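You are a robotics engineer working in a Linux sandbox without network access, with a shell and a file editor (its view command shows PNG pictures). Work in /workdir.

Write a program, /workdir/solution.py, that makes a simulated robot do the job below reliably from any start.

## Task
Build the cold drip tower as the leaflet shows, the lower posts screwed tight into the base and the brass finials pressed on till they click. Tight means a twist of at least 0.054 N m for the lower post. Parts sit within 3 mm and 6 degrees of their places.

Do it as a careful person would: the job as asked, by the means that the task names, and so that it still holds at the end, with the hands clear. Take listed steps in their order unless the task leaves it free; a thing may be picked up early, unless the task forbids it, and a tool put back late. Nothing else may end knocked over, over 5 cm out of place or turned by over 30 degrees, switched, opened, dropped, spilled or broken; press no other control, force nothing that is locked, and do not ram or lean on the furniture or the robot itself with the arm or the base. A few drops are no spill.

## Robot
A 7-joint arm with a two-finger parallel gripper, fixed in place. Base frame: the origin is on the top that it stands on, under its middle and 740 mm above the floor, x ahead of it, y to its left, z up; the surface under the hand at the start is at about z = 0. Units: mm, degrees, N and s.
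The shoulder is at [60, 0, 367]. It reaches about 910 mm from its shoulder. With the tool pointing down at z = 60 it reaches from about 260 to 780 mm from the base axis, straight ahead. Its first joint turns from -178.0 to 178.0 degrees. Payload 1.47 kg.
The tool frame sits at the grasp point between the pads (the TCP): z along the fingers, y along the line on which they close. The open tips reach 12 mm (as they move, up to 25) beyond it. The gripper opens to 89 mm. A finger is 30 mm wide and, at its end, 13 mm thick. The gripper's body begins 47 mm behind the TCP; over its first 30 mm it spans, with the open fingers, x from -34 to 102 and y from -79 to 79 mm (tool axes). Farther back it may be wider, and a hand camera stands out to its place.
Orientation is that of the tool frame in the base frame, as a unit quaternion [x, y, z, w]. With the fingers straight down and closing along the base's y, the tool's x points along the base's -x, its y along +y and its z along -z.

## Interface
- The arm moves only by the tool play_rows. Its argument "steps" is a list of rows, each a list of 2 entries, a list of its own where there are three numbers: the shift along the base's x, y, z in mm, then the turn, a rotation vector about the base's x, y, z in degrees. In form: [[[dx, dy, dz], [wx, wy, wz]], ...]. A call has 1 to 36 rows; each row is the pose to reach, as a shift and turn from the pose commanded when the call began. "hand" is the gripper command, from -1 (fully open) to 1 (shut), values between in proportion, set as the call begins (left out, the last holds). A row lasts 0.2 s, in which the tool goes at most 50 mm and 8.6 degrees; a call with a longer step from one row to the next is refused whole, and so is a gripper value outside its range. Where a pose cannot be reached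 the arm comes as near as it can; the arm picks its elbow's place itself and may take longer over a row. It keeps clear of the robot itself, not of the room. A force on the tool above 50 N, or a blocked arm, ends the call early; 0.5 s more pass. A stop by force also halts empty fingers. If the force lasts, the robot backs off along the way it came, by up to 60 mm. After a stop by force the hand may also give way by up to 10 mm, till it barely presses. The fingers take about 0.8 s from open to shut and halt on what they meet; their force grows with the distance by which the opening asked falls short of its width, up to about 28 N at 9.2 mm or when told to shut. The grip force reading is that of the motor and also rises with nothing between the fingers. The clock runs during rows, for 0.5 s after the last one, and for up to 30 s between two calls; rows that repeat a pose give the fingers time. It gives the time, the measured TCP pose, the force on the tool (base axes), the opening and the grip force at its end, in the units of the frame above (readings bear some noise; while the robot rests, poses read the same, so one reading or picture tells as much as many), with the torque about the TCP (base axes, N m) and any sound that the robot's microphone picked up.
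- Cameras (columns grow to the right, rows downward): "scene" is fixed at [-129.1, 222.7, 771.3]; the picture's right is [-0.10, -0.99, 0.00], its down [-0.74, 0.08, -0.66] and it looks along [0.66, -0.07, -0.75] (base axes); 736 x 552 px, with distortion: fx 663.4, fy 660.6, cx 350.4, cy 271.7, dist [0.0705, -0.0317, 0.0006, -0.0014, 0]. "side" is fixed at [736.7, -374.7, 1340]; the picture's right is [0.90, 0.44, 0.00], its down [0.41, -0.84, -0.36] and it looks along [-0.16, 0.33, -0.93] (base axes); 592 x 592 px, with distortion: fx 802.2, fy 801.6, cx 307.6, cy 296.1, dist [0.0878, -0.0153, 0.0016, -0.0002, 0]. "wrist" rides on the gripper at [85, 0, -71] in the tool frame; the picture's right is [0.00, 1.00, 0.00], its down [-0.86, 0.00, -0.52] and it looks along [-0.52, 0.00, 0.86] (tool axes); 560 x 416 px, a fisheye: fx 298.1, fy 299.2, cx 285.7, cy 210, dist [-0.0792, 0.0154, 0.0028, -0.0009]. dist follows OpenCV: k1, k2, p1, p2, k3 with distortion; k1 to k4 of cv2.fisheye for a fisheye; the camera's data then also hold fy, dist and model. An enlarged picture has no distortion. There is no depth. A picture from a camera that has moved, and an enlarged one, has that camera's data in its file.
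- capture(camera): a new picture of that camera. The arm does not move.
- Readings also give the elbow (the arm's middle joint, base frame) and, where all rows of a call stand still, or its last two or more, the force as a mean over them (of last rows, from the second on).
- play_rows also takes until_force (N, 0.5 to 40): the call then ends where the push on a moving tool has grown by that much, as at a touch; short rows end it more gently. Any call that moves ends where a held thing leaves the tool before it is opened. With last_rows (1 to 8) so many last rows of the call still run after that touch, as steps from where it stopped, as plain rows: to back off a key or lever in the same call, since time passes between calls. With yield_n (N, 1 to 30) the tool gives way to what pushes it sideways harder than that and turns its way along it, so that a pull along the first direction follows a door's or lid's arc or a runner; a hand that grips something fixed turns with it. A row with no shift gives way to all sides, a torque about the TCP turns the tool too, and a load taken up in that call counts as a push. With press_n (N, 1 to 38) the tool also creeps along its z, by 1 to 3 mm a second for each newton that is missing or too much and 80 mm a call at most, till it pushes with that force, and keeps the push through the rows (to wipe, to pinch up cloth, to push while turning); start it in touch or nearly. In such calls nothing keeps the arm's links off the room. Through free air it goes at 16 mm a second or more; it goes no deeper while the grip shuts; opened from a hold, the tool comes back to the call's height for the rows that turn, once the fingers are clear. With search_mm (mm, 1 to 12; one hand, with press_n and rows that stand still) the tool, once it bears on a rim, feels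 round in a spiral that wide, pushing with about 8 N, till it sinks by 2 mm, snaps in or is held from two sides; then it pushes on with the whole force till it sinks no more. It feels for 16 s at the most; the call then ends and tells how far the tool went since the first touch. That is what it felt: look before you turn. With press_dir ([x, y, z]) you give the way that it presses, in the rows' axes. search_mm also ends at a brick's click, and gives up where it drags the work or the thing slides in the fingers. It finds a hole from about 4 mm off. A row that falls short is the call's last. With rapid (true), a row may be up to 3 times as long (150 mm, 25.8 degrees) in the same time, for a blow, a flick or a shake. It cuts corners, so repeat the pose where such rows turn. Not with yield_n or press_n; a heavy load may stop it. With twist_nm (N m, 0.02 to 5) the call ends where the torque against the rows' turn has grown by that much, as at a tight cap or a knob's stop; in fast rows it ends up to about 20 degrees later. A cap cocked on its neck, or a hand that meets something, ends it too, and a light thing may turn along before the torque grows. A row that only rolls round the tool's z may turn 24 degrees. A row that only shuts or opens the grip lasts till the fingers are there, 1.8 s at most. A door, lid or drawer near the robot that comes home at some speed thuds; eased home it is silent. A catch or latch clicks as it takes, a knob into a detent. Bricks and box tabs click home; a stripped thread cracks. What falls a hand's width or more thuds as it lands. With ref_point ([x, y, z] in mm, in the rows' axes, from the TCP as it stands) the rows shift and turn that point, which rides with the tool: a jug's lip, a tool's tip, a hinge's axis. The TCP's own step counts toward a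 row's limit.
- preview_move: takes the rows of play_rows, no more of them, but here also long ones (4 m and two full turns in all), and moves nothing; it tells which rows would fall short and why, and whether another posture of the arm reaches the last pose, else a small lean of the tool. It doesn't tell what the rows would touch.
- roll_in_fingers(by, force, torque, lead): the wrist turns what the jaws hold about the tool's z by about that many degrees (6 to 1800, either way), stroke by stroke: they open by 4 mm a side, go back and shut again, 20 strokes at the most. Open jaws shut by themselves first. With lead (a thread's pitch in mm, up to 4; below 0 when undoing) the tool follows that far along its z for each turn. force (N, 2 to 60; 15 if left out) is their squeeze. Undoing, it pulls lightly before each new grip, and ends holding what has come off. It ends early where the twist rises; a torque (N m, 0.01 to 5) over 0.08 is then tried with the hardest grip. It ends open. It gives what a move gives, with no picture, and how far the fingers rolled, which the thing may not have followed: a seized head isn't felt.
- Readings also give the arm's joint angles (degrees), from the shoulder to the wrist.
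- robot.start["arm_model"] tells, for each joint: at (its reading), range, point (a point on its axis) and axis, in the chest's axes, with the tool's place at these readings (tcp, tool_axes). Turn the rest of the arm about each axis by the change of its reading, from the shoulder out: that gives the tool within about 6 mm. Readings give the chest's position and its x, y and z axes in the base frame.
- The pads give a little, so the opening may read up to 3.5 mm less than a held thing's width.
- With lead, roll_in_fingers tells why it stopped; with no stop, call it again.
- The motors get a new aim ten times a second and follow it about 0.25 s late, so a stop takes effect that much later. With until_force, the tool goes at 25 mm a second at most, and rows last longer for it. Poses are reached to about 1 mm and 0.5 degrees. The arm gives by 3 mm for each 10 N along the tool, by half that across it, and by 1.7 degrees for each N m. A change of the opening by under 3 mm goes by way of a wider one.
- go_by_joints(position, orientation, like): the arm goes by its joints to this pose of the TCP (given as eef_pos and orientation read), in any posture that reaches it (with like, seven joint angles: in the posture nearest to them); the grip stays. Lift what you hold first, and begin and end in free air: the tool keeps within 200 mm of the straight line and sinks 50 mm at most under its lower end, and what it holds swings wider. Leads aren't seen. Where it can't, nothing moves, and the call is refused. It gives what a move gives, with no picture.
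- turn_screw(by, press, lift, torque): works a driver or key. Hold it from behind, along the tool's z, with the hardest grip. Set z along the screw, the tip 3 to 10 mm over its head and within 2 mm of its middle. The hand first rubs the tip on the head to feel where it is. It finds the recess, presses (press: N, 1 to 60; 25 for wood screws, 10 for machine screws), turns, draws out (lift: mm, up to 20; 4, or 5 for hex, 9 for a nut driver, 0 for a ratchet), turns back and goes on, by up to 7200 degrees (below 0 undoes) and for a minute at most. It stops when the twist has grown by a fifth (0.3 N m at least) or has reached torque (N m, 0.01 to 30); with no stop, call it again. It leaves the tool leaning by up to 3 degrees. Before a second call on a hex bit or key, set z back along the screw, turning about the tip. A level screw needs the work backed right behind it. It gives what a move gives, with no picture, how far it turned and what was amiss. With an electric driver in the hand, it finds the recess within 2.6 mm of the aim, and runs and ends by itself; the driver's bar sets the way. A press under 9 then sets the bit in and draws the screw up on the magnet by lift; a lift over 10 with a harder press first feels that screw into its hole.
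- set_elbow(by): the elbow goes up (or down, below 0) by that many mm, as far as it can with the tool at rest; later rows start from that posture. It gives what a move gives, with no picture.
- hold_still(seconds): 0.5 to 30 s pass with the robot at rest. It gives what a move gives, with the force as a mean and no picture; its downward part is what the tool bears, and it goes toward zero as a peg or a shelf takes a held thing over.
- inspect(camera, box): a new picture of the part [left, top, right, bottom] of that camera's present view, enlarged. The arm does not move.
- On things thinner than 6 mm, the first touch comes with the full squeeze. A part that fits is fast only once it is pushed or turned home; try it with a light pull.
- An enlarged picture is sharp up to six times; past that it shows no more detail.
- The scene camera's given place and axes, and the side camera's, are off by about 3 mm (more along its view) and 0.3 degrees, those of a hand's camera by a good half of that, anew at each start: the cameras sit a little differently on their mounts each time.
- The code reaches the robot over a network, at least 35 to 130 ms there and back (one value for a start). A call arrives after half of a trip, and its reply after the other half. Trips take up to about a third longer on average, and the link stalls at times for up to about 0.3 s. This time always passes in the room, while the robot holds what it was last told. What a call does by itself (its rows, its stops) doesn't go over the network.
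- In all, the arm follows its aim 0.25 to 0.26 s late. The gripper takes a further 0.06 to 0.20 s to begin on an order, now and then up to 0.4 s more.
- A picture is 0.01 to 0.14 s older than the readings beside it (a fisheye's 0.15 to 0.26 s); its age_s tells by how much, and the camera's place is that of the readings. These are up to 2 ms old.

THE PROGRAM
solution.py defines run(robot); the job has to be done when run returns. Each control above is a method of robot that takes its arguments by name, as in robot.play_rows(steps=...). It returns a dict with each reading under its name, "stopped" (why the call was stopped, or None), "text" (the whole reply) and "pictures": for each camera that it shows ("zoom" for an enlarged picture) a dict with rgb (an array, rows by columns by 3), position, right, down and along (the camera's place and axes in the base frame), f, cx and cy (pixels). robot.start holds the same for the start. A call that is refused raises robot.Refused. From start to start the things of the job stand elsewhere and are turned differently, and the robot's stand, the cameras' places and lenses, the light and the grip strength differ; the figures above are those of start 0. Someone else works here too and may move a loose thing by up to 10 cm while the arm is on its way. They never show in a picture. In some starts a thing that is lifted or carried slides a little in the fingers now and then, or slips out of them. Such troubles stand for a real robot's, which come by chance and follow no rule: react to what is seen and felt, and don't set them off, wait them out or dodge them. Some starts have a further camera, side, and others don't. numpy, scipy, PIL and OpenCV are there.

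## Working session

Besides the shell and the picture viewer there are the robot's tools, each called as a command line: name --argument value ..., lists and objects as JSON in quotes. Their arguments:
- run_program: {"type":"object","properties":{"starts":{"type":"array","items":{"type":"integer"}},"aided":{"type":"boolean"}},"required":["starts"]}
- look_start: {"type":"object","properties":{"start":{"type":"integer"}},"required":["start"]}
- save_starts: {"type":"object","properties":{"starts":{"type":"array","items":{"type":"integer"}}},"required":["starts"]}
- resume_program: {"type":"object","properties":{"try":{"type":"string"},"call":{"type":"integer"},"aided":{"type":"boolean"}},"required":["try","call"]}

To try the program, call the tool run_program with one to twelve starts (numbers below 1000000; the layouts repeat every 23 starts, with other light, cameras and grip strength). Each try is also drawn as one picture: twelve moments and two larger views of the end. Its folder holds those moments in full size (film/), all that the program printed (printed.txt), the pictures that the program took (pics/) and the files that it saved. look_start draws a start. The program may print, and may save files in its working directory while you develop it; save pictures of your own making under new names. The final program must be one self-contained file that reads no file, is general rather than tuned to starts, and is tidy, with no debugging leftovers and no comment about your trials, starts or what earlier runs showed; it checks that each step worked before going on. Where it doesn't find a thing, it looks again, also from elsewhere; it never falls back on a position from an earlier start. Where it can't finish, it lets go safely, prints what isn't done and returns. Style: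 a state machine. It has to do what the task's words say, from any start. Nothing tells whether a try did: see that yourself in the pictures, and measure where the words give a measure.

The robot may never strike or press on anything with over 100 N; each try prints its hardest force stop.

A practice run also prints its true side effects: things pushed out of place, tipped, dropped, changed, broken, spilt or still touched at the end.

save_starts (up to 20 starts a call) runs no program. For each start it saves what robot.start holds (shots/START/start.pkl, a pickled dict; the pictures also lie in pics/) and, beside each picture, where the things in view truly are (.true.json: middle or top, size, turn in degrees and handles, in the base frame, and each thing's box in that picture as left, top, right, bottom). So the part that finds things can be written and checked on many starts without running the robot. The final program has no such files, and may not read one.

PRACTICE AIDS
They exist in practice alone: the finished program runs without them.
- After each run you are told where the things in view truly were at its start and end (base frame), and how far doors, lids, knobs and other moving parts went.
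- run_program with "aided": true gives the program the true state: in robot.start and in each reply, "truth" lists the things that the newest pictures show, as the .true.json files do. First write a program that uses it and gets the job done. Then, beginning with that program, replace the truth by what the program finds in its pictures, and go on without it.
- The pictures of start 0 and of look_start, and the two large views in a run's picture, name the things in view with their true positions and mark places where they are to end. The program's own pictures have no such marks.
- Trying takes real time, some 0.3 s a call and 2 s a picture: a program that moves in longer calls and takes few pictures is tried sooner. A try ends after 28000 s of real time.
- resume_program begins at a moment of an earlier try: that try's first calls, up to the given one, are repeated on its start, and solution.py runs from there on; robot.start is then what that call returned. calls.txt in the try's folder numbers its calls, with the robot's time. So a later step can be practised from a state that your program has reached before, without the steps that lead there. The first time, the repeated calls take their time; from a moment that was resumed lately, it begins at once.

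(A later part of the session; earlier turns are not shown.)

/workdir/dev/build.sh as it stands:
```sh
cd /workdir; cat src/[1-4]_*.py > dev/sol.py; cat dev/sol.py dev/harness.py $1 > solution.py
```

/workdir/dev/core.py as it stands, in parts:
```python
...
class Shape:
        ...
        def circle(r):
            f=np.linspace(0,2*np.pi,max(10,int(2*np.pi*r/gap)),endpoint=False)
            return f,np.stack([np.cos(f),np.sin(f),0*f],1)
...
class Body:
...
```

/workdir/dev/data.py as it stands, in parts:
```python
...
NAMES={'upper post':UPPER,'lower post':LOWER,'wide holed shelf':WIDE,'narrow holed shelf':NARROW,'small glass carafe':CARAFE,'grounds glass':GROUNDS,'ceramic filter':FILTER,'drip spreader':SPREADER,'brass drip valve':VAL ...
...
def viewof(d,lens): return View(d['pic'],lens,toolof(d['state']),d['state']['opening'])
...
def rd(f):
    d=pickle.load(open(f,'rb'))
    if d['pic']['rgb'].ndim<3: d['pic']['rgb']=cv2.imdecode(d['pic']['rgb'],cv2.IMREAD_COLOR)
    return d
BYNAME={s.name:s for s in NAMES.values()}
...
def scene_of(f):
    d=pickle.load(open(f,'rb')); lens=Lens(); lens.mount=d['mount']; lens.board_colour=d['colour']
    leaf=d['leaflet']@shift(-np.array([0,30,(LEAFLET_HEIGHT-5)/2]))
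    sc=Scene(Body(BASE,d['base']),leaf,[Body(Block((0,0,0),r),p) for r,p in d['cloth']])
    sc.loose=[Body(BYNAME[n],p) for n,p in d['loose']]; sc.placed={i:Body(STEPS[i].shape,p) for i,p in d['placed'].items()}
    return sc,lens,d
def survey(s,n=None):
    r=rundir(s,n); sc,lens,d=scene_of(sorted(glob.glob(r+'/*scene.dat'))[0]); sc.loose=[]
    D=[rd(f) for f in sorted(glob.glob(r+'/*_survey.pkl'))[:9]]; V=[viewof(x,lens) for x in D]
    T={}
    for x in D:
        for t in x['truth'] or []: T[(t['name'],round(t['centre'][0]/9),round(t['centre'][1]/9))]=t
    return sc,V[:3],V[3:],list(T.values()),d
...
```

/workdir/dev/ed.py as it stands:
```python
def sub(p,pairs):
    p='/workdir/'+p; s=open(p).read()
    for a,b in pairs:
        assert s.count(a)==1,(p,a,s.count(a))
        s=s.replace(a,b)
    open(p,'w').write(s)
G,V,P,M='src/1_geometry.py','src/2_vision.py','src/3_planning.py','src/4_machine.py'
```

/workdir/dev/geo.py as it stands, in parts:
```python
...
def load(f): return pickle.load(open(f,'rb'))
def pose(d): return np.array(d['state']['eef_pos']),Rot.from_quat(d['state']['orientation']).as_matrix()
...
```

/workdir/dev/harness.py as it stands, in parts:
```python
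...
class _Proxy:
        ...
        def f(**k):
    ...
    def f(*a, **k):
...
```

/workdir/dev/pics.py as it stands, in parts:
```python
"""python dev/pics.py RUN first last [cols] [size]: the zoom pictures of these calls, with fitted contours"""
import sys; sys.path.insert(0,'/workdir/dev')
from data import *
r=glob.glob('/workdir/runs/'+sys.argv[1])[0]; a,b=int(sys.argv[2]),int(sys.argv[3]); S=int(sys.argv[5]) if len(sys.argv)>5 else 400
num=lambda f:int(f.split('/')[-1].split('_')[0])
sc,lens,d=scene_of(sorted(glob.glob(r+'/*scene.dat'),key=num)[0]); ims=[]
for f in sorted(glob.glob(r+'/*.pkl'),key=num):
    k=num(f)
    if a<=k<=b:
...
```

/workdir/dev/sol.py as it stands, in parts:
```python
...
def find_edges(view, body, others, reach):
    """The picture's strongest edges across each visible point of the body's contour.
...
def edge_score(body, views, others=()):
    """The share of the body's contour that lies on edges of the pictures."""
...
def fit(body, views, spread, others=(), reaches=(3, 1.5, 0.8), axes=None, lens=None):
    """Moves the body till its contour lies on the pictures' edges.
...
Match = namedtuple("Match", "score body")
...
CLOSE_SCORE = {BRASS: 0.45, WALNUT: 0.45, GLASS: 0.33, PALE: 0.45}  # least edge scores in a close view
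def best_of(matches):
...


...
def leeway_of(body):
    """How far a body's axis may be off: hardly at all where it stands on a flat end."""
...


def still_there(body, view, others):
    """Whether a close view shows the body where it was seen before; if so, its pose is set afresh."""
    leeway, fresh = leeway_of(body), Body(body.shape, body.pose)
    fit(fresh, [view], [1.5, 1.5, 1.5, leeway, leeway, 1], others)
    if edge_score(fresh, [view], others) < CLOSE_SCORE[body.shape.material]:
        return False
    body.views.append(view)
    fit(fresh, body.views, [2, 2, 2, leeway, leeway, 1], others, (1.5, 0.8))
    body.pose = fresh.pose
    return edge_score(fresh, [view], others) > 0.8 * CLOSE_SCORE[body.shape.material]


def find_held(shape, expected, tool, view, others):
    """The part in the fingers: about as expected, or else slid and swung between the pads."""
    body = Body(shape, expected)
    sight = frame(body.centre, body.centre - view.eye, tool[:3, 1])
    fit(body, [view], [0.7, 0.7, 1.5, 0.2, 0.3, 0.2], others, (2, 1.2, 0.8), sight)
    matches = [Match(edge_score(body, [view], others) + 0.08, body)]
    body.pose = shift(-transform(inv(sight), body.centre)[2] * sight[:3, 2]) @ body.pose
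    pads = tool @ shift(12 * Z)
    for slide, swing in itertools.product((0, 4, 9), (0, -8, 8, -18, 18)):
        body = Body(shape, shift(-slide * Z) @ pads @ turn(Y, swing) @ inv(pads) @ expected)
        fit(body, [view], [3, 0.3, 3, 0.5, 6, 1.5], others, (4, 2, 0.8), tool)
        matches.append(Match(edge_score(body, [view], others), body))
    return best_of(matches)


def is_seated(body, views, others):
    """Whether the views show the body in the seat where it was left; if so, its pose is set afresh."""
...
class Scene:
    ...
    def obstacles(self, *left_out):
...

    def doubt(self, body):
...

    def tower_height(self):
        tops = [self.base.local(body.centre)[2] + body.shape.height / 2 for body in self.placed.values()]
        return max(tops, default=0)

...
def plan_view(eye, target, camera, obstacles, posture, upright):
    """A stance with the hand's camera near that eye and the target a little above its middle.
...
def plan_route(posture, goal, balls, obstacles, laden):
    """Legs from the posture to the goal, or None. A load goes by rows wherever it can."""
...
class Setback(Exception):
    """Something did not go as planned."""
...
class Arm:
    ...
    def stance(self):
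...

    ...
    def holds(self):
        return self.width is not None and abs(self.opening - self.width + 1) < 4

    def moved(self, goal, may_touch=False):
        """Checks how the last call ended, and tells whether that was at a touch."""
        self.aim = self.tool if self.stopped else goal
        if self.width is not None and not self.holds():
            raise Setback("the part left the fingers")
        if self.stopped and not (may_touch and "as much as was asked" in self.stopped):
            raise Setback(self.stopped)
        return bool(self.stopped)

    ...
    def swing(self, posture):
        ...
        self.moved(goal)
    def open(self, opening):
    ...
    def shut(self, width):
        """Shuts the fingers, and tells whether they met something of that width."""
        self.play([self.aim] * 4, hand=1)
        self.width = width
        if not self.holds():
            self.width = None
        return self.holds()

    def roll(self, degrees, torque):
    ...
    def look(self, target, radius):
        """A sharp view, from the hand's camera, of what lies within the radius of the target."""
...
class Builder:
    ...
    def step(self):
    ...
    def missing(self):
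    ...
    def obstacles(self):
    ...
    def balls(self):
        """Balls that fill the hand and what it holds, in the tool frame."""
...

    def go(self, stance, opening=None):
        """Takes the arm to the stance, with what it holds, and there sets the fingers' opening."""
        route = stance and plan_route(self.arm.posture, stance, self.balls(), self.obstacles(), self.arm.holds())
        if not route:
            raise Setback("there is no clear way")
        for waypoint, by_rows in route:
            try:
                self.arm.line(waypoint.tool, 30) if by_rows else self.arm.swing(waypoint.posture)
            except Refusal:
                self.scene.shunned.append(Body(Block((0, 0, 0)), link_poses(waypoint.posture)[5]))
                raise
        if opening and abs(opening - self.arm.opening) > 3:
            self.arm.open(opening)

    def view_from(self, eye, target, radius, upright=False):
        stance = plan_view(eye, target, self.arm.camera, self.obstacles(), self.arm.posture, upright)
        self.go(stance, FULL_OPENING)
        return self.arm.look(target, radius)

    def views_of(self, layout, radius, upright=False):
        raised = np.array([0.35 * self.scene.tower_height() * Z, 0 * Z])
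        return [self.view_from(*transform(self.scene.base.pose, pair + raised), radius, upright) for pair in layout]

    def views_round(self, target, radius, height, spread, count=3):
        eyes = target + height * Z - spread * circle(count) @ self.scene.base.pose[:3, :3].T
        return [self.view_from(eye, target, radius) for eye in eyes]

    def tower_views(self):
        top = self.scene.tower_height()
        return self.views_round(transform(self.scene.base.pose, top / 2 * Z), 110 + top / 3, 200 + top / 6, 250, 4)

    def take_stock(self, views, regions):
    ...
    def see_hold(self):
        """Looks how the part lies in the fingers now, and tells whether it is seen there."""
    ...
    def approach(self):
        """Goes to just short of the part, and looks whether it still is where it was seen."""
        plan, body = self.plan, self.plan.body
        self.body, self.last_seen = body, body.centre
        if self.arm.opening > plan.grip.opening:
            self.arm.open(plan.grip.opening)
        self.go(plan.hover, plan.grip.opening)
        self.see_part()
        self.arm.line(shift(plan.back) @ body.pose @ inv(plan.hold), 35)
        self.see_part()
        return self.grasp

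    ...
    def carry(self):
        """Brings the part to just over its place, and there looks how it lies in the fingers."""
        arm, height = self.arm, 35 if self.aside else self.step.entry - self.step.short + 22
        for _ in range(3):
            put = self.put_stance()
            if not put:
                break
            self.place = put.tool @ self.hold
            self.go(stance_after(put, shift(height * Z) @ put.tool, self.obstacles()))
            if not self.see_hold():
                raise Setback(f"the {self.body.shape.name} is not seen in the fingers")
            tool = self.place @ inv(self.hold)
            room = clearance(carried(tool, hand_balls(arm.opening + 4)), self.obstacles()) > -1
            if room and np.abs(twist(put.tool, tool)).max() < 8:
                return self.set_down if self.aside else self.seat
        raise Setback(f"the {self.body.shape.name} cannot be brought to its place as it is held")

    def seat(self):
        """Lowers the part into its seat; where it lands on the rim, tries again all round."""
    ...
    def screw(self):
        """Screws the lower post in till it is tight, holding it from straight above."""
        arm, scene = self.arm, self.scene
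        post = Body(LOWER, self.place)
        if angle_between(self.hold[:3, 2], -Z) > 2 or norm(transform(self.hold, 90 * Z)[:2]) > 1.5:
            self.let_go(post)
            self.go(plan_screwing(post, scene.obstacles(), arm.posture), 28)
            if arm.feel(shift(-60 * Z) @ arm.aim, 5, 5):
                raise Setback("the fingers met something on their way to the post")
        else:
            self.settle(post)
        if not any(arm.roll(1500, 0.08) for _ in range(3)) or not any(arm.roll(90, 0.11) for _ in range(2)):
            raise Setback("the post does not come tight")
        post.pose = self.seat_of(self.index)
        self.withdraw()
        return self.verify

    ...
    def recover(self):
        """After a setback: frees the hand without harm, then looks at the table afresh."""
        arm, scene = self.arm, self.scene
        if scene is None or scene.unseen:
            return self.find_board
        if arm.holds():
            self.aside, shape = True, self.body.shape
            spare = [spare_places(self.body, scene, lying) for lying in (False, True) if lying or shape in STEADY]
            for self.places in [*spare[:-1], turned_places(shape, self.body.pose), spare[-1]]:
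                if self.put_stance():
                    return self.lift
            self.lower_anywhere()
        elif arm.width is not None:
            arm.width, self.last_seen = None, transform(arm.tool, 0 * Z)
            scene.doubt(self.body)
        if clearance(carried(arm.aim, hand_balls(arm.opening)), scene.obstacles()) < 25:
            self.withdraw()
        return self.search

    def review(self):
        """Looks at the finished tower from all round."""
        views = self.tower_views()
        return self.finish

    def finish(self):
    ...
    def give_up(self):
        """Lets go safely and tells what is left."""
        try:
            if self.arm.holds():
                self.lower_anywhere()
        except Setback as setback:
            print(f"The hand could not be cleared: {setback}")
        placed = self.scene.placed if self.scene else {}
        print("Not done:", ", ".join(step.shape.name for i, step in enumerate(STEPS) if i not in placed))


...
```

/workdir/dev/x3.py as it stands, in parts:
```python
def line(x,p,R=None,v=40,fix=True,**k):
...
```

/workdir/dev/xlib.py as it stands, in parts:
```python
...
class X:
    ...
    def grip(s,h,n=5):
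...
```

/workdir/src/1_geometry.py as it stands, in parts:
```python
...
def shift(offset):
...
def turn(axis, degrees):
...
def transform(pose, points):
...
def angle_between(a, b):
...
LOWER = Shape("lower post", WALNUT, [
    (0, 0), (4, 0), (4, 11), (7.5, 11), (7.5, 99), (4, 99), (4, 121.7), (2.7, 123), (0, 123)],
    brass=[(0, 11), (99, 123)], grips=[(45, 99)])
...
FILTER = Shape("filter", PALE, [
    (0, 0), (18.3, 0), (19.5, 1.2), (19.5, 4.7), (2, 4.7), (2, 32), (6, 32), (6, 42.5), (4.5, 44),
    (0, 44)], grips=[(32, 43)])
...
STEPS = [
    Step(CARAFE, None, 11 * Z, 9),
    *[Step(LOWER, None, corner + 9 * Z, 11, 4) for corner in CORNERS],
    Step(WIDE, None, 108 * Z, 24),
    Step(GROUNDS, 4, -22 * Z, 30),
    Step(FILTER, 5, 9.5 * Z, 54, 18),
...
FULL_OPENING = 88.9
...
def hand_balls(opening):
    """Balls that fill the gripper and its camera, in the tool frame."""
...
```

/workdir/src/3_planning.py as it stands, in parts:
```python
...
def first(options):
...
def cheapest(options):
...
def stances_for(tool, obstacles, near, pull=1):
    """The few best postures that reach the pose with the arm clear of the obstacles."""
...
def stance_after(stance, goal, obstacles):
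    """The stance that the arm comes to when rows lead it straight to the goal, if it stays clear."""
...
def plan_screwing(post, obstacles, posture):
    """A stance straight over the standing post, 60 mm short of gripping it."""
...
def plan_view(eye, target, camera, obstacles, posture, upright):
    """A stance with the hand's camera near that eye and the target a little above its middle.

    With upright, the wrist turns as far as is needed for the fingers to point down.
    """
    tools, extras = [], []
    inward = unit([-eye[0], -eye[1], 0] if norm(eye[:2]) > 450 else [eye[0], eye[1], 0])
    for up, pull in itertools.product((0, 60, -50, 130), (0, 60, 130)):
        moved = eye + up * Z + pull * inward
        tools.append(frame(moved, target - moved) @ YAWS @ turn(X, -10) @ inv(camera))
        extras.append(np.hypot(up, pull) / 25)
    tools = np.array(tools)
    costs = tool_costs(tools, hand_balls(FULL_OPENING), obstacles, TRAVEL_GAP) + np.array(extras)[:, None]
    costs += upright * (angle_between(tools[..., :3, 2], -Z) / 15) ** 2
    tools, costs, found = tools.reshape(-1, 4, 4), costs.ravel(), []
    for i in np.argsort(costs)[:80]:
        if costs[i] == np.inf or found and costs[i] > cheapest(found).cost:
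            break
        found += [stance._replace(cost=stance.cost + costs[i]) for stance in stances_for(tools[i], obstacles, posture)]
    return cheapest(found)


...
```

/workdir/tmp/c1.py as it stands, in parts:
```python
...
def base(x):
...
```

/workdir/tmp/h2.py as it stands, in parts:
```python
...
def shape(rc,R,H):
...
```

View /workdir/tmp/m.png

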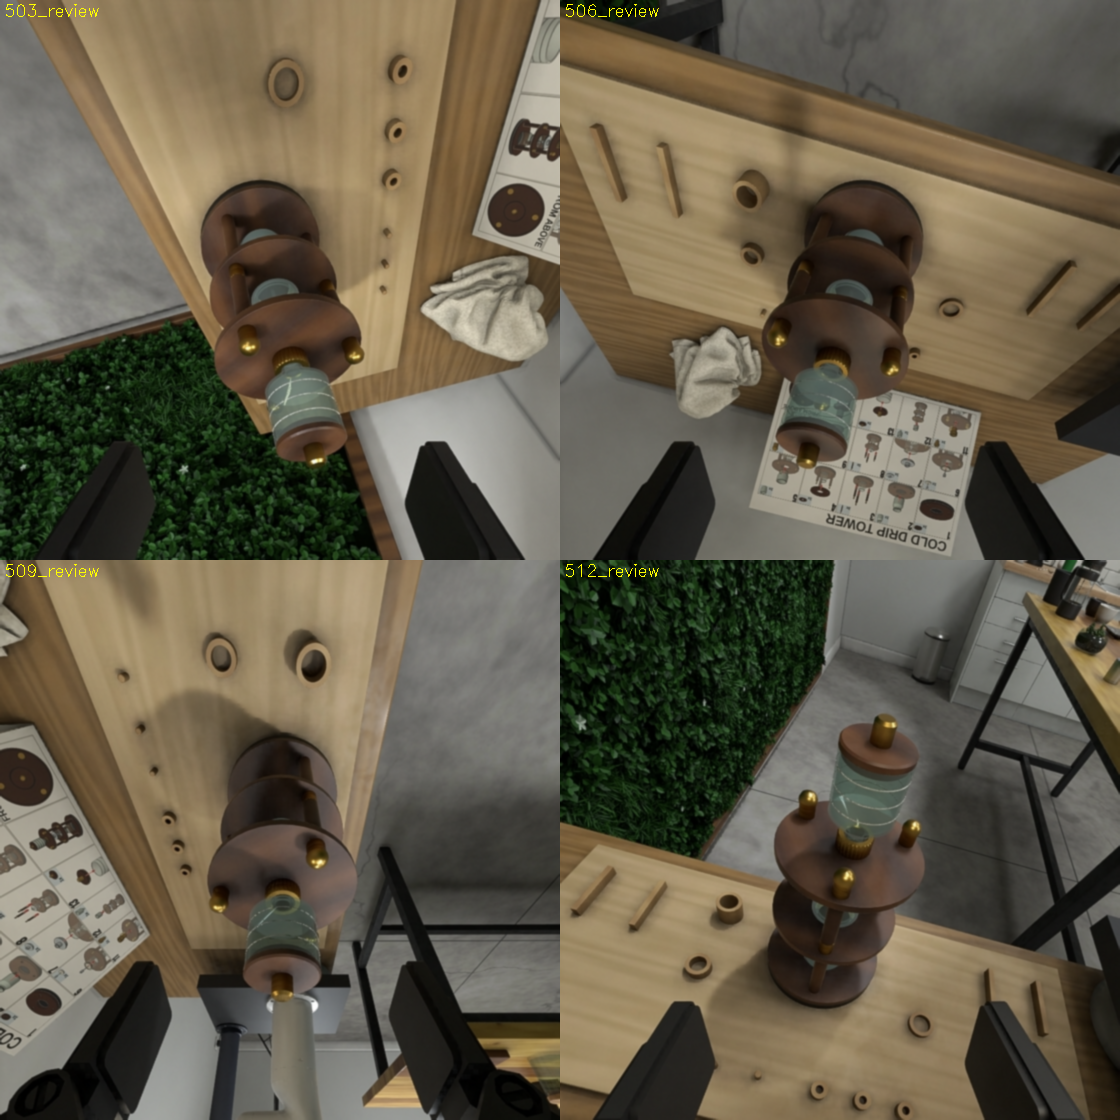

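```bash
cd /workdir && grep -n -B8 -A12 "SETBACK" runs/027_start50/log.txt | grep -v inspect | cut -c1-250 | sed -n 1,90p
```

```text
256-   196 582 play_rows {'steps': 5} [208.5, 228.2, 78.8] o 32.7 F [0.5, 0.0, -0.7] q [49, 4, 6, 168, -6, 8, -14] 
258-   @ still_there spreader True 0.84 [ 0.1  0.  -0.  -0.  -0.  -0. ] [208.8 228.2  22.7]
259-grasp 7 spreader real 892
260-   199 586 play_rows {'steps': 7, 'until_force': 5} [210.0, 228.4, 49.1] o 32.7 F [-0.2, 0.9, 0.2] q [55, 14, -1, 166, -12, 0, -10] 
261-   200 588 play_rows {'steps': 4, 'hand': 1} [209.4, 227.6, 49.2] o 20.0 F [0.1, -1.5, -0.5] q [55, 14, -1, 166, -12, 0, -10] 
262-lift 7 spreader real 900
263-   201 590 play_rows {'steps': 8} [208.8, 227.6, 88.5] o 0.0 F [0.4, 0.2, 0.0] q [47, 1, 9, 168, -2, 10, -16] stopped in row 8: the held thing left the tool; the commanded pose is now the measured one
264:SETBACK lift the part left the fingers
265-recover 7 spreader real 904
266-search 7 spreader real 904
267-   202 593 go_by_joints {} [174.1, 241.6, 252.8] o 0.0 F [0.3, -0.4, -0.6] q [74, -33, -6, 158, -8, 59, -120] 
268-   203 595 play_rows {'steps': 2, 'hand': -1.0} [174.1, 241.7, 252.7] o 88.7 F [-0.3, 0.4, 0.2] q [74, -33, -6, 158, -8, 59, -120] 
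270-   206 602 go_by_joints {} [226.9, 200.0, 253.7] o 88.7 F [-0.9, -0.7, -1.2] q [39, -39, 11, 163, 10, 57, 103] 
272-   209 605 go_by_joints {} [205.9, 275.3, 250.8] o 88.7 F [-0.3, -0.8, 0.6] q [64, -21, 3, 151, -10, 56, 39] 
274-   @ found [('narrow shelf', [830.0, 11.0, 30.0], 0), ('water glass', [681.0, 129.0, 55.0], 0), ('upper post', [625.0, 193.0, 63.0], 0), ('upper post', [575.0, 193.0, 63.0], 0), ('upper post', [675.0, 193.0, 63.0], 0), ('lid', [821.0, 201.0, 26.0
275-choose 7 spreader real 927
276-   @ plan spreader [207. 228.  23.] T0 lean 0 hold [ 0. -0. 36.] cost 2.0 cpu 1.1
--
286-   219 619 play_rows {'steps': 6, 'until_force': 5} [207.6, 228.0, 48.1] o 33.1 F [0.2, 1.1, -0.8] q [55, 14, 0, 166, -8, 0, -13] 
287-   220 621 play_rows {'steps': 4, 'hand': 1} [207.7, 228.0, 48.2] o 19.7 F [-0.2, -0.5, 0.2] q [55, 14, 0, 166, -8, 0, -13] 
288-lift 7 spreader real 942
289-   221 623 play_rows {'steps': 8} [207.6, 227.9, 87.9] o 19.7 F [0.4, -0.4, 0.0] q [49, 1, 8, 168, -1, 10, -18] 
290-   222 625 play_rows {'steps': 5} [206.9, 227.3, 139.8] o 19.7 F [0.0, 0.3, -0.7] q [50, -14, 8, 169, 5, 25, -21] 
291-carry 7 spreader real 947
292-   223 628 play_rows {'steps': 5} [208.6, 228.0, 219.5] o 19.7 F [0.3, 1.1, 0.2] q [51, -31, 7, 164, 5, 47, -22] 
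293-   224 630 play_rows {'steps': 21} [385.4, 116.1, 217.9] o 0.2 F [0.6, -0.5, -0.2] q [27, -14, -8, 151, -3, 43, -21] heard: thud ; stopped in row 13: the held thing left the tool; the commanded pose is now the measured one
294:SETBACK carry the part left the fingers
295-recover 7 spreader real 954
296-search 7 spreader real 954
297-   225 634 go_by_joints {} [345.5, 88.2, 251.2] o 0.2 F [0.0, 0.2, -0.6] q [26, -35, -16, 162, 0, 46, -139] 
298-   226 635 play_rows {'steps': 2, 'hand': -1.0} [345.4, 87.9, 251.0] o 89.0 F [0.1, 0.1, -0.6] q [26, -35, -16, 162, 0, 46, -139] 
300-   229 640 go_by_joints {} [373.6, 44.3, 244.6] o 89.0 F [1.6, -0.6, 0.3] q [0, -31, -1, 163, 28, 41, -15] 
302-   232 644 go_by_joints {} [392.0, 151.1, 253.1] o 89.0 F [0.8, -0.3, -0.2] q [13, -16, 13, 146, -2, 48, -20] 
304-   @ found [('narrow shelf', [830.0, 11.0, 30.0], 0), ('water glass', [681.0, 129.0, 55.0], 0), ('upper post', [625.0, 193.0, 63.0], 0), ('upper post', [575.0, 193.0, 63.0], 0), ('upper post', [675.0, 193.0, 63.0], 0), ('lid', [821.0, 201.0, 26.0
305-choose 7 spreader real 971
306-   @ plan spreader [294. 171.  22.] T0 lean 0 hold [ 0. -0. 36.] cost 1.9 cpu 1.9
--
464-   346 880 play_rows {'steps': 2, 'hand': 0.298087739032621} [520.2, -20.5, 311.9] o 30.8 F [0.7, 0.5, 0.2] q [-16, 43, 22, 63, -10, 122, 5] 
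465-   347 882 go_by_joints {} [395.0, 24.9, 312.1] o 30.8 F [-0.8, 0.0, 0.0] q [-4, -26, 8, 144, 4, 61, -44] 
466-   348 883 go_by_joints {} [394.3, 25.1, 142.3] o 30.8 F [-0.2, 0.7, -0.2] q [-4, -3, 9, 156, 1, 26, -42] 
468-   @ still_there finial True 0.72 [-0.1  0.1  0.3 -0.  -0.  -0. ] [394.7  24.9  24.8]
469-   351 886 play_rows {'steps': 4} [393.2, 25.1, 72.2] o 30.8 F [-0.3, -0.3, -0.4] q [-3, 13, 6, 156, -7, 11, -36] 
471-   @ still_there finial False 0.02 [0. 0. 0. 0. 0. 0.] [394.7  24.9  24.8]
472:SETBACK approach the finial is not where it was seen
473-recover 12 finial real 1363
474-   354 890 play_rows {'steps': 5} [394.9, 25.1, 102.5] o 30.8 F [-0.9, 0.0, 0.0] q [-5, 6, 8, 157, -3, 17, -39] 
475-   355 891 play_rows {'steps': 5} [395.1, 25.6, 172.0] o 30.8 F [0.5, -0.5, -0.8] q [-4, -8, 9, 156, 2, 33, -43] 
476-search 12 finial real 1365
477-   356 894 go_by_joints {} [339.1, -14.0, 342.2] o 30.8 F [0.5, -0.2, -0.6] q [8, -41, -19, 149, 3, 71, -144] 
478-   357 896 play_rows {'steps': 2, 'hand': -1.0} [339.2, -14.1, 342.1] o 88.7 F [-0.1, -0.8, 0.5] q [8, -41, -19, 149, 3, 71, -144] 
480-   360 900 go_by_joints {} [388.6, -67.6, 336.0] o 88.7 F [0.5, 0.3, -0.2] q [-8, -32, -15, 147, 17, 60, -40] 
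482-   363 903 go_by_joints {} [403.9, 67.4, 346.8] o 88.7 F [-1.6, 0.7, 0.0] q [10, -29, 1, 142, 0, 61, -35] 
484-   @ found [('water glass', [681.0, 129.0, 55.0], 0), ('lid', [821.0, 201.0, 26.0], 0), ('valve', [624.0, 281.0, 14.0], 73), ('finial', [479.0, -91.0, 13.0], 0), ('finial', [684.0, -93.0, 9.0], 83), ('finial', [459.0, 89.0, 24.0], 0)] missing [] 
--
655-   485 1178 play_rows {'steps': 4} [805.9, 198.6, 84.2] o 29.3 F [0.2, 0.4, 0.3] q [17, 64, -3, 71, 7, 15, -5] 
657-   @ still_there lid True 0.60 [ 1.1  0.5  2.6 -0.   0.  -0. ] [822.4 201.6  29.2]
658-grasp 17 lid real 1772
659-   488 1181 play_rows {'steps': 6, 'until_force': 5} [821.3, 201.4, 60.7] o 29.3 F [-0.3, 0.8, 0.0] q [17, 71, -3, 62, 7, 17, -5] 
660-   489 1183 play_rows {'steps': 4, 'hand': 1} [821.1, 201.3, 60.4] o 15.4 F [0.5, -0.5, 1.4] q [17, 71, -3, 62, 7, 17, -4] 
661-lift 17 lid real 1778
662-   490 1185 play_rows {'steps': 8} [820.2, 201.1, 99.7] o 0.0 F [0.1, -0.2, -0.5] q [17, 65, -3, 66, 7, 19, -4] 
663:SETBACK lift the part left the fingers
664-recover 17 lid real 1782
665-search 17 lid real 1782
666-   491 1186 go_by_joints {} [821.2, 201.3, 100.9] o 0.0 F [-0.2, 0.2, 0.1] q [17, 65, -3, 66, 7, 19, -4] stopped: the held thing left the tool; the commanded pose is now the measured one
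667:SETBACK search the held thing left the tool; the commanded pose is now the measured one
668-recover 17 lid real 1783
669-search 17 lid real 1783
670-   492 1187 go_by_joints {} [821.1, 202.1, 215.8] o 0.0 F [0.3, 0.8, -0.1] q [18, 53, -4, 68, 6, 29, -4] 
671-   493 1189 go_by_joints {} [692.9, 174.2, 215.4] o 0.0 F [0.2, 0.1, 0.8] q [14, 29, 4, 119, 15, -10, -32] 
672-   494 1191 play_rows {'steps': 2, 'hand': -1.0} [693.0, 174.3, 215.3] o 88.4 F [-0.3, -0.5, 0.2] q [14, 29, 4, 119, 15, -10, -32] 
674-   497 1193 go_by_joints {} [693.0, 174.9, 237.5] o 88.4 F [-0.2, -1.3, 0.0] q [16, 26, 2, 119, 16, -7, -31] 
675-   498 1195 go_by_joints {} [768.2, 138.6, 237.3] o 88.4 F [-0.6, -0.1, -0.8] q [8, 40, 1, 83, 18, 36, 15] 
677-   501 1198 go_by_joints {} [769.7, 245.7, 234.4] o 88.4 F [-0.9, 0.0, -0.1] q [29, 54, -10, 57, -10, 55, 11] 
679-   @ found [('lid', [819.0, 202.0, 26.0], 0)] missing [] mount [ 1.37 -0.32 -1.81  0.01  0.24 -0.22] base [539.55  21.24  12.05  -0.03  -0.01   0.03]
```

```bash
cd /workdir && export OMP_NUM_THREADS=1; sh dev/build.sh; cat > tmp/a.py <<'E'
import sys; sys.path.insert(0,'/workdir/dev')
from data import *
sc,lens,d=scene_of('runs/027_start52/476_scene.dat')
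top=sc.tower_height(); target=transform(sc.base.pose, top/2*Z); print(top,target,d['posture'])
eyes=target+(200+top/6)*Z-250*circle(4)@sc.base.pose[:3,:3].T
q=d['posture']
for e in eyes:
    t=time.time(); s=plan_view(e,target,d['camera'],sc.obstacles(),q,False)
    print(e,s and (s.cost,s.posture,(s.tool@d['camera'])[:3,3]),time.time()-t)
    if s:
        r=plan_route(q,s,hand_balls(24.8),sc.obstacles(),False); print(r and [(l.stance.posture.round(),l.by_rows) for l in r],time.time()-t)
E
python tmp/a.py
```

```text
313.282970520763 [ 396.97 -366.47  168.29] [-13.8 -40.5 -34.3 149.  -45.   25.1  29. ]
[ 219.87 -190.03  420.38] (np.float64(3.0479949743482866), array([-84.12, -47.64,  23.95, 149.22,  34.32,  57.53, 155.  ]), array([ 219.87, -190.03,  420.38])) 0.24895238876342773
None 5.757566213607788
[ 220.52 -543.58  420.58] (np.float64(0.9505369435148153), array([-65.97,   8.13, -11.02,  99.78,  28.01,  79.87,  30.  ]), array([ 220.52, -543.58,  420.58])) 0.03812837600708008
[(array([ -6., -32., -41., 139., -41.,  25.,  25.]), False), (array([-66.,   8., -11., 100.,  28.,  80.,  30.]), False)] 0.37873005867004395
[ 574.08 -542.92  420.64] (np.float64(5.78838418093856), array([-40.96,  13.94,  -6.77,  93.78,   1.05,  76.7 ,   0.  ]), array([ 479.63, -453.6 ,  420.64])) 0.04090714454650879
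[(array([-41.,  14.,  -7.,  94.,   1.,  77.,   0.]), False)] 0.29853129386901855
[ 573.42 -189.37  420.43] (np.float64(2.6032865222319774), array([ 12.1 ,  44.28, -21.09,  74.76, -37.6 , 103.52, 120.  ]), array([ 573.42, -189.37,  420.43])) 0.06249046325683594
[(array([-13., -31., -29., 142., -39.,  24.,  30.]), False), (array([ 12.,  38., -38.,  85., -39.,  89., 110.]), True), (array([ 12.,  44., -21.,  75., -38., 104., 120.]), False)] 2.6523385047912598
```

```bash
cd /workdir && export OMP_NUM_THREADS=1; cat > dev/err.py <<'E'
"""python dev/err.py RUNGLOB: error of each still_there / is_seated fit against the truth"""
import sys; sys.path.insert(0,'/workdir/dev')
from data import *
INV={v.name:k for k,v in NAMES.items()}
num=lambda f:int(f.split('/')[-1].split('_')[0])
lim=float(sys.argv[2]) if len(sys.argv)>2 else 1.0
for r in sorted(glob.glob('/workdir/runs/'+sys.argv[1])):
    E=[]
    for g in sorted(glob.glob(r+'/*_still_there.dat')+glob.glob(r+'/*_is_seated.dat'),key=num):
        name,before,after,n,_=pickle.load(open(g,'rb')); f=glob.glob(r+'/%03d_*.pkl'%n)
        if not f: continue
        T=pickle.load(open(f[0],'rb'))['truth'] or []
        b0,b=Body(BYNAME[name],before),Body(BYNAME[name],after)
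        c=[t for t in T if t['name']==INV[name]]
        if not c: continue
        t=min(c,key=lambda t:norm(np.array(t['centre'])-b.centre)); e=b.centre-t['centre']; e0=b0.centre-t['centre']
        E.append(np.abs(e))
        if np.abs(e).max()>lim: print(r[-11:],n,g.split('_',2)[-1][:-4],name,'T%.0f'%angle_between(b.axis,Z),'before',e0.round(1),'after',e.round(1))
    if E: print(r[-11:],len(E),'median',np.median(E,0))
E
python dev/err.py '027*' 1.4; python - <<'E'
import pickle
d=pickle.load(open('/workdir/runs/027_start50/487_approach.pkl','rb')); print(d['truth'][:2])
E
```

```text
027_start33 55 still_there lower post T0 before [50.4 -0.5  0.4] after [50.4 -0.3  0.2]
027_start33 58 still_there lower post T0 before [50.4 -0.3  0.2] after [50.4 -0.1  0.2]
027_start33 73 is_seated lower post T0 before [  85.2 -114.5    6.9] after [  85.7 -114.     6.9]
027_start33 329 still_there finial T0 before [-218.6  250.3   12.5] after [-218.5  250.2   12.9]
027_start33 332 still_there finial T0 before [-218.5  250.2   12.9] after [-218.6  250.2   13.1]
027_start33 347 is_seated finial T0 before [-115.   179.9  216.6] after [-114.3  179.1  217. ]
027_start33 352 still_there finial T0 before [ 0.5 -0.4  1.6] after [ 0.4 -0.2  2. ]
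027_start33 355 still_there finial T0 before [ 0.4 -0.2  2. ] after [ 0.4 -0.2  2. ]
027_start33 374 still_there finial T0 before [ 0.3 -0.5  1.6] after [-0.  -0.6  1.9]
027_start33 377 still_there finial T0 before [-8.  63.4  1.9] after [-8.  63.4  1.9]
027_start33 57 median [0.43 0.29 0.37]
027_start48 57 still_there lower post T0 before [50.   0.2 -0.4] after [50.   0.3 -0.3]
027_start48 60 still_there lower post T0 before [50.   0.3 -0.3] after [50.   0.3 -0.5]
027_start48 81 is_seated lower post T0 before [  84.9 -113.9    6.2] after [  85.4 -113.3    6.2]
027_start48 355 still_there finial T0 before [ 164.4  172.8 -216.8] after [ 164.1  173.  -215.9]
027_start48 358 still_there finial T0 before [ 164.1  173.  -215.9] after [ 164.2  173.1 -216. ]
027_start48 374 is_seated finial T0 before [-49.6 -87.1  -1.1] after [-49.4 -86.6  -0.2]
027_start48 56 median [0.12 0.27 0.3 ]
027_start50 55 still_there lower post T0 before [49.7  0.2  0.7] after [49.7  0.3  0.2]
027_start50 58 still_there lower post T0 before [49.7  0.3  0.2] after [49.7  0.4 -0.2]
027_start50 73 is_seated lower post T0 before [  84.5 -113.7    6.5] after [  84.5 -113.4    6.2]
027_start50 345 is_seated narrow shelf T0 before [0.5 1.3 0. ] after [ 0.5  1.5 -0.5]
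027_start50 353 still_there finial T0 before [-64.3 -64.1   0.8] after [-64.3 -64.1   0.8]
027_start50 416 still_there finial T83 before [ 194.7  -83.8 -219.7] after [ 194.9  -84.  -220.3]
027_start50 419 still_there finial T85 before [ 194.9  -84.  -220.3] after [ 195.1  -84.  -220.4]
027_start50 434 is_seated finial T0 before [ 50.5 -86.6  -0.7] after [ 50.6 -86.7  -0. ]
027_start50 487 still_there lid T0 before [-0.8  0.1 -0.4] after [0.4 0.6 2.2]
027_start50 62 median [0.32 0.27 0.45]
027_start52 82 still_there lower post T0 before [ 70.8 -69.9   0. ] after [ 70.8 -69.9  -0.5]
027_start52 85 still_there lower post T0 before [ 70.8 -69.9  -0.5] after [ 70.9 -69.8  -0.5]
027_start52 105 is_seated lower post T0 before [-97.1 -25.6  -0.9] after [-96.6 -25.8  -0.7]
027_start52 187 still_there filter T26 before [-78.4  24.    4.9] after [-78.4  24.    4.9]
027_start52 243 is_seated spreader T0 before [-0.9  1.8 -0.5] after [-0.4  1.5 -1.2]
027_start52 269 is_seated upper post T0 before [ 1.   1.  -0.4] after [ 0.1  1.6 -0.4]
027_start52 391 still_there finial T0 before [ 215.1 -149.6 -204.9] after [ 214.9 -149.5 -204.5]
027_start52 394 still_there finial T0 before [ 214.9 -149.5 -204.5] after [ 215.  -149.4 -204.5]
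027_start52 409 is_seated finial T0 before [-25.8 -96.1  -1.1] after [-26.5 -96.   -0.3]
027_start52 461 still_there lid T0 before [ 0.   1.3 -1.3] after [-0.2  1.5 -1.1]
027_start52 476 is_seated lid T0 before [ 0.4  1.  -1.3] after [ 0.3  1.3 -1.6]
027_start52 56 median [0.31 0.77 0.57]
[{'name': 'upper post', 'centre': [539.0, 79.0, 178.0], 'size': [15.0, 15.0, 100.0], 'yaw': 0.0, 'tilt': 0, 'foot_top_z': [128.0, 228.0]}, {'name': 'upper post', 'centre': [489.0, -9.0, 178.0], 'size': [15.0, 15.0, 100.0], 'yaw': -15.0, 'tilt': 0, 'foot_top_z': [128.0, 228.0]}]
```

```bash
cd /workdir && export OMP_NUM_THREADS=1; python dev/pics.py 027_start50 480 510 3 420; grep -n "still_there lid" runs/027_start50/log.txt
```

```text
654:   @ still_there lid True 0.83 [-0.2 -0.3  0.2 -0.   0.1 -0. ] [821.2 201.1  26.6]
657:   @ still_there lid True 0.60 [ 1.1  0.5  2.6 -0.   0.  -0. ] [822.4 201.6  29.2]
686:   @ still_there lid True 0.86 [ 0.   0.1 -0.2  0.   0.   0. ] [819.5 201.9  26. ]
689:   @ still_there lid True 0.85 [-0. -0.  0.  0.  0. -0.] [819.5 201.9  26.1]
```

View /workdir/tmp/m.png

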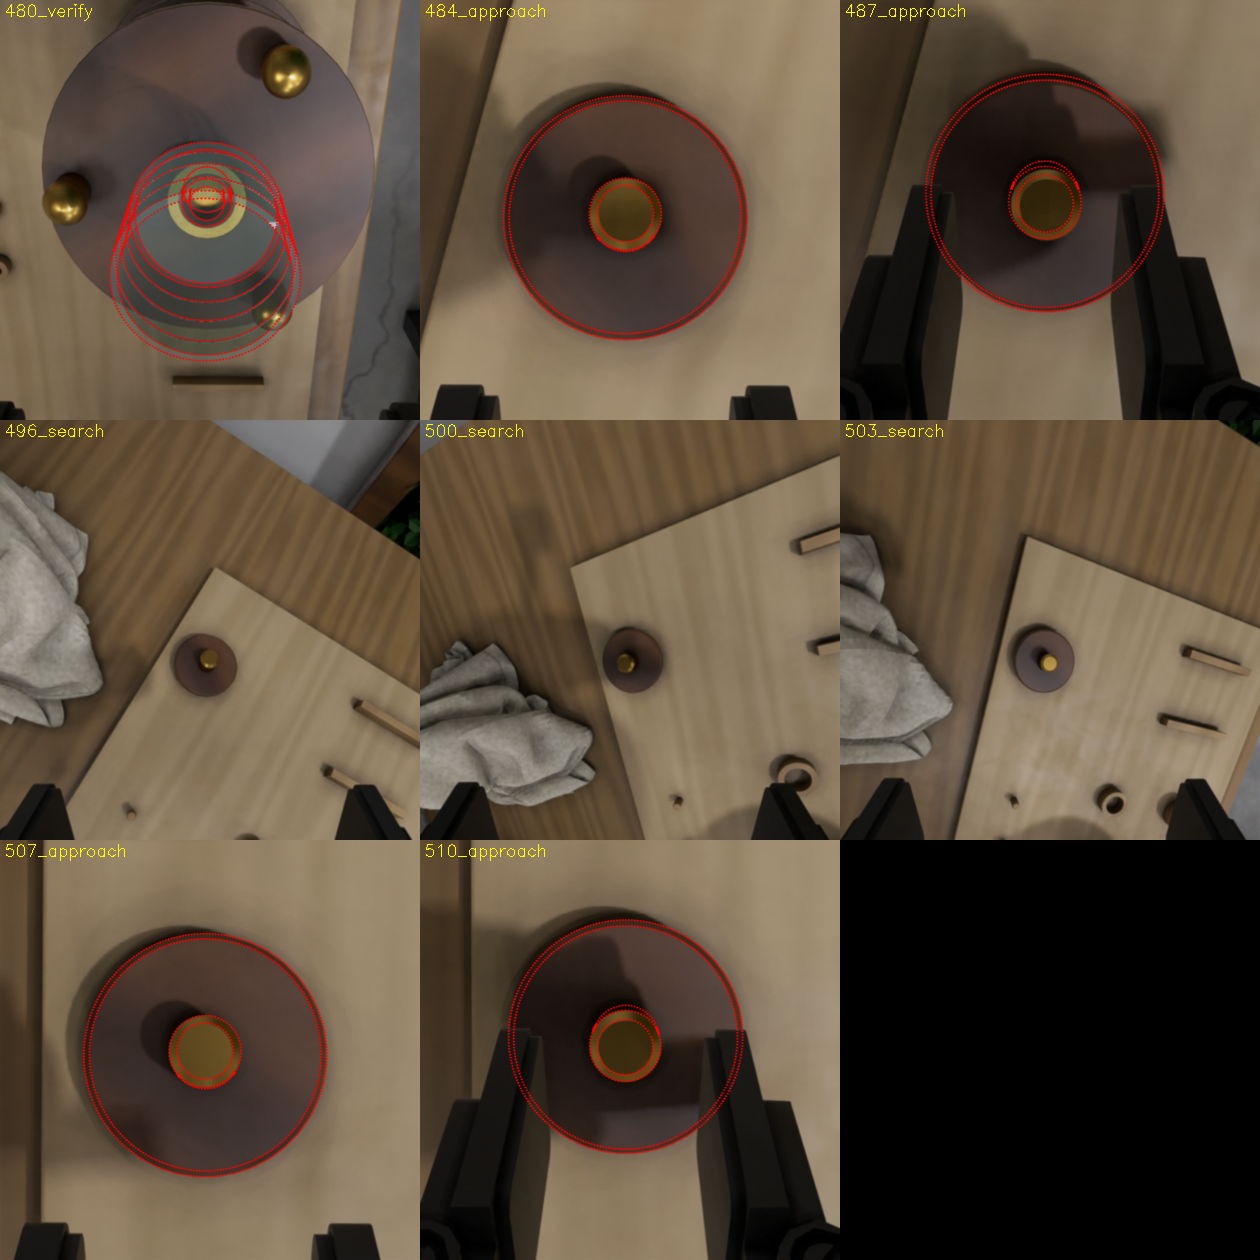

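```bash
cd /workdir && export OMP_NUM_THREADS=1; cat > tmp/a.py <<'E'
import sys; sys.path.insert(0,'/workdir/dev')
from data import *
num=lambda f:int(f.split('/')[-1].split('_')[0])
for s in (48,50,33):
    r=f'runs/027_start{s}'; sc,lens,d=scene_of(sorted(glob.glob(r+'/*scene.dat'),key=num)[-1])
    V=[viewof(rd(f),lens) for f in sorted(glob.glob(r+'/*_review.pkl'))]
    out=[]
    for i,b in sc.placed.items():
        o=sc.obstacles(b); f=Body(b.shape,b.pose); fit(f,V,[0.5, 0.5, 0.7, 0.4, 0.4, 0.5], o, (1.5, 0.8))
        n=sum(len(e.points) for e in filter(None,(find_edges(v,b,o,1) for v in V)))
        neg=[]
        for off in 9*circle(3):
            g=Body(b.shape,shift(off+5*Z)@b.pose); fit(g,V,[0.5, 0.5, 0.7, 0.4, 0.4, 0.5], o, (1.5, 0.8)); neg.append(edge_score(g,V,o))
        out.append('%s %.2f/%.2f n%d neg%.2f'%(b.shape.name[:5],edge_score(b,V,o),edge_score(f,V,o),n,max(neg)))
    print(s,len(V),'; '.join(out))
E
python tmp/a.py
```

```text
48 4 caraf 0.00/0.00 n0 neg0.36; lower 0.68/0.79 n30 neg0.68; lower 0.63/0.69 n50 neg0.50; lower 0.79/0.78 n45 neg0.48; wide  0.74/0.75 n350 neg0.35; groun 0.47/0.39 n178 neg0.35; filte 0.39/0.43 n32 neg0.38; sprea 0.00/0.00 n0 neg0.00; upper 0.76/0.77 n56 neg0.34; upper 0.69/0.73 n65 neg0.55; upper 0.76/0.78 n51 neg0.38; narro 0.80/0.81 n500 neg0.36; finia 0.55/0.65 n108 neg0.36; finia 0.63/0.73 n109 neg0.35; finia 0.59/0.70 n106 neg0.44; valve 0.67/0.69 n287 neg0.34; water 0.51/0.56 n1127 neg0.37; lid 0.70/0.80 n670 neg0.39
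50 4 caraf 0.00/0.00 n0 neg0.33; lower 0.74/0.74 n30 neg0.36; lower 0.56/0.63 n48 neg0.52; lower 0.65/0.73 n45 neg0.37; wide  0.68/0.72 n346 neg0.30; groun 0.41/0.33 n173 neg0.33; filte 0.35/0.44 n31 neg0.34; sprea 0.00/0.00 n0 neg0.00; upper 0.71/0.72 n56 neg0.35; upper 0.60/0.67 n65 neg0.50; upper 0.61/0.69 n65 neg0.33; narro 0.74/0.79 n495 neg0.35; finia 0.58/0.59 n111 neg0.35; finia 0.59/0.67 n104 neg0.34; finia 0.67/0.70 n105 neg0.47; valve 0.67/0.67 n287 neg0.34; water 0.48/0.52 n1139 neg0.32; lid 0.67/0.77 n665 neg0.36
33 4 caraf 0.00/0.00 n0 neg0.42; lower 0.64/0.73 n28 neg0.31; lower 0.48/0.56 n50 neg0.38; lower 0.57/0.82 n35 neg0.55; wide  0.55/0.75 n348 neg0.30; groun 0.38/0.39 n150 neg0.34; filte 0.41/0.41 n28 neg0.42; sprea 0.00/0.00 n0 neg0.00; upper 0.52/0.72 n56 neg0.32; upper 0.63/0.71 n65 neg0.57; upper 0.67/0.73 n65 neg0.43; narro 0.75/0.79 n497 neg0.34; finia 0.53/0.59 n103 neg0.35; finia 0.62/0.67 n103 neg0.38; finia 0.63/0.66 n107 neg0.43; valve 0.60/0.69 n288 neg0.35; water 0.49/0.54 n1115 neg0.34; lid 0.70/0.76 n664 neg0.35
```

```bash
cd /workdir && export OMP_NUM_THREADS=1; cat > tmp/e.py <<'E'
import sys; sys.path.insert(0,'/workdir/dev')
from ed import *
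sub(V,[('''    leeway, fresh = leeway_of(body), Body(body.shape, body.pose)
    fit(fresh, [view], [1.5, 1.5, 1.5, leeway, leeway, 1], others)
    if edge_score(fresh, [view], others) < CLOSE_SCORE[body.shape.material]:
        return False
''','''    leeway, matches = leeway_of(body), []
    for reaches in ((1.2, 0.8), (3, 1.5, 0.8)):
        fresh = Body(body.shape, body.pose)
        fit(fresh, [view], [1.5, 1.5, 1.5, leeway, leeway, 1], others, reaches)
        matches.append(Match(edge_score(fresh, [view], others), fresh))
    score, fresh = best_of(matches)
    if score < CLOSE_SCORE[body.shape.material]:
        return False
'''),
('''    for slide, swing in itertools.product((0, 4, 9), (0, -8, 8, -18, 18)):
        body = Body(shape, shift(-slide * Z) @ pads @ turn(Y, swing) @ inv(pads) @ expected)
''','''    for drop, swing in itertools.product((0, 4, 9, 15, 21, 27, 33, 39), (0, -8, 8, -18, 18)):
        if drop > 9 and (drop > shape.size or best_of(matches).score > CLOSE_SCORE[shape.material] + 0.15):
            break
        body = Body(shape, shift(-drop * Z) @ pads @ turn(Y, swing) @ inv(pads) @ expected)
''')])
sub(M,[('''        return self.width is not None and abs(self.opening - self.width + 1) < 4
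''','''        return self.width is not None and self.opening > 2.5
'''),
('''        if self.width is not None and not self.holds():
            raise Setback("the part left the fingers")
''','''        if self.width is not None and abs(self.opening - self.width) > 4:
            self.width = self.opening
            raise Setback("the part slid in the fingers" if self.holds() else "the part left the fingers")
'''),
('''        self.width = width
        if not self.holds():
            self.width = None
        return self.holds()
''','''        self.width = self.opening if abs(self.opening - width + 1) < 4 else None
        return self.holds()
'''),
('''    def go(self, stance, opening=None):
        """Takes the arm to the stance, with what it holds, and there sets the fingers' opening."""
        route = stance and plan_route(self.arm.posture, stance, self.balls(), self.obstacles(), self.arm.holds())
        if not route:
            raise Setback("there is no clear way")
        for waypoint, by_rows in route:
            try:
                self.arm.line(waypoint.tool, 30) if by_rows else self.arm.swing(waypoint.posture)
            except Refusal:
''','''    def route_to(self, stance):
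        return stance and plan_route(self.arm.posture, stance, self.balls(), self.obstacles(), self.arm.holds())

    def go(self, route, opening=None):
        """Takes the arm along the route, with what it holds, and there sets the fingers' opening."""
        if not route:
            raise Setback("there is no clear way")
        for waypoint, by_rows in route:
            try:
                if by_rows:
                    self.arm.line(waypoint.tool, 30)
                else:
                    self.arm.swing(waypoint.posture)
            except Refusal:
'''),
('''    def view_from(self, eye, target, radius, upright=False):
        stance = plan_view(eye, target, self.arm.camera, self.obstacles(), self.arm.posture, upright)
        self.go(stance, FULL_OPENING)
        return self.arm.look(target, radius)

    def views_of(self, layout, radius, upright=False):
        raised = np.array([0.35 * self.scene.tower_height() * Z, 0 * Z])
        return [self.view_from(*transform(self.scene.base.pose, pair + raised), radius, upright) for pair in layout]

    def views_round(self, target, radius, height, spread, count=3):
        eyes = target + height * Z - spread * circle(count) @ self.scene.base.pose[:3, :3].T
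        return [self.view_from(eye, target, radius) for eye in eyes]
''','''    def views_from(self, sights, radius, upright=False):
        """Views along those of the sights, each an eye and a target, that the hand can get to."""
        arm, views = self.arm, []
        for eye, target in sights:
            stances = plan_view(eye, target, arm.camera, self.obstacles(), arm.posture, upright)
            route = first(self.route_to(stance) for stance in stances)
            if route:
                self.go(route, FULL_OPENING)
                views.append(arm.look(target, radius))
        if len(views) < 2:
            raise Setback("the camera cannot be taken to where it should look from")
        return views

    def views_of(self, layout, radius, upright=False):
        raised = np.array([0.35 * self.scene.tower_height() * Z, 0 * Z])
        return self.views_from([transform(self.scene.base.pose, pair + raised) for pair in layout], radius, upright)

    def views_round(self, target, radius, height, spread, count=3):
        """Views of the target from all round; after each setback they are taken from other sides."""
        about = self.scene.base.pose @ turn(Z, 37 * max(0, self.setbacks[self.index] - 1))
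        eyes = target + height * Z - spread * circle(count) @ about[:3, :3].T
        return self.views_from([(eye, target) for eye in eyes], radius)
'''),
('''        return self.views_round(transform(self.scene.base.pose, top / 2 * Z), 110 + top / 3, 200 + top / 6, 250, 4)
''','''        middle = transform(self.scene.base.pose, top / 2 * Z)
        views = self.views_round(middle, 110 + top / 3, 200 + top / 6, 250, 4)
        self.scene.check_tower(views)
        return views
'''),
('''    def tower_views(self):
''','''    def tower_views(self):
        """Views of the tower from all round. Steps that they show to be undone are taken back."""
'''),
('self.go(plan.hover, plan.grip.opening)','self.go(self.route_to(plan.hover), plan.grip.opening)'),
('self.go(stance_after(put, shift(height * Z) @ put.tool, self.obstacles()))','self.go(self.route_to(stance_after(put, shift(height * Z) @ put.tool, self.obstacles())))'),
('self.go(plan_screwing(post, scene.obstacles(), arm.posture), 28)','self.go(self.route_to(plan_screwing(post, scene.obstacles(), arm.posture)), 28)'),
('''        if arm.holds():
            self.aside, shape = True, self.body.shape
''','''        if arm.holds():
            self.see_hold()
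            self.aside, shape = True, self.body.shape
'''),
('''            arm.width, self.last_seen = None, transform(arm.tool, 0 * Z)
            scene.doubt(self.body)
''','''            self.last_seen = arm.tool[:3, 3]
            scene.doubt(self.body)
            arm.open(8)
'''),
('''        """Looks at the finished tower from all round."""
        views = self.tower_views()
        return self.finish
''','''        """Looks at the finished tower from all round, and goes back for any part that has come off."""
        self.tower_views()
        if self.missing():
            self.last_seen = self.scene.base.centre
            raise Setback("a part has come off the tower")
        return self.finish
'''),
('''        print("Not done:", ", ".join(step.shape.name for i, step in enumerate(STEPS) if i not in placed))
''','''        left = [step.shape.name for i, step in enumerate(STEPS) if i not in placed]
        print("Not done:", ", ".join(left) or "the last look at the finished tower")
''')])
sub(V,[('''    def tower_height(self):
''','''    def check_tower(self, views):
        """Doubts each placed part that lies open to the views, and yet is not seen in its seat."""
        for i, body in sorted(self.placed.items(), reverse=True):
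            covered = any(j > i and (STEPS[j].support == i or len(STEPS[j].shape.holes)) for j in self.placed)
            if not covered and body.shape not in (LOWER, FILTER):
                if not is_seated(Body(body.shape, body.pose), views, self.obstacles(body)):
                    self.doubted.append(self.placed.pop(i))

    def tower_height(self):
''')])
sub(P,[('''    """A stance with the hand's camera near that eye and the target a little above its middle.
''','''    """A few stances with the hand's camera near that eye and the target a little above its middle.
'''),
('''        if costs[i] == np.inf or found and costs[i] > cheapest(found).cost:
            break
        found += [stance._replace(cost=stance.cost + costs[i]) for stance in stances_for(tools[i], obstacles, posture)]
    return cheapest(found)
''','''        if costs[i] == np.inf or found and costs[i] > cheapest(found).cost + 1:
            break
        found += [stance._replace(cost=stance.cost + costs[i]) for stance in stances_for(tools[i], obstacles, posture)]
    for _ in range(3):
        best = cheapest(found)
        found = [stance for stance in found if np.abs(stance.posture - best.posture).max() > 45]
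        yield best
''')])
E
python tmp/e.py && grep -n "def first" -A3 src/3_planning.py
```

```text
17:def first(options):
18-    return next(filter(None, options), None)
19-
20-
```

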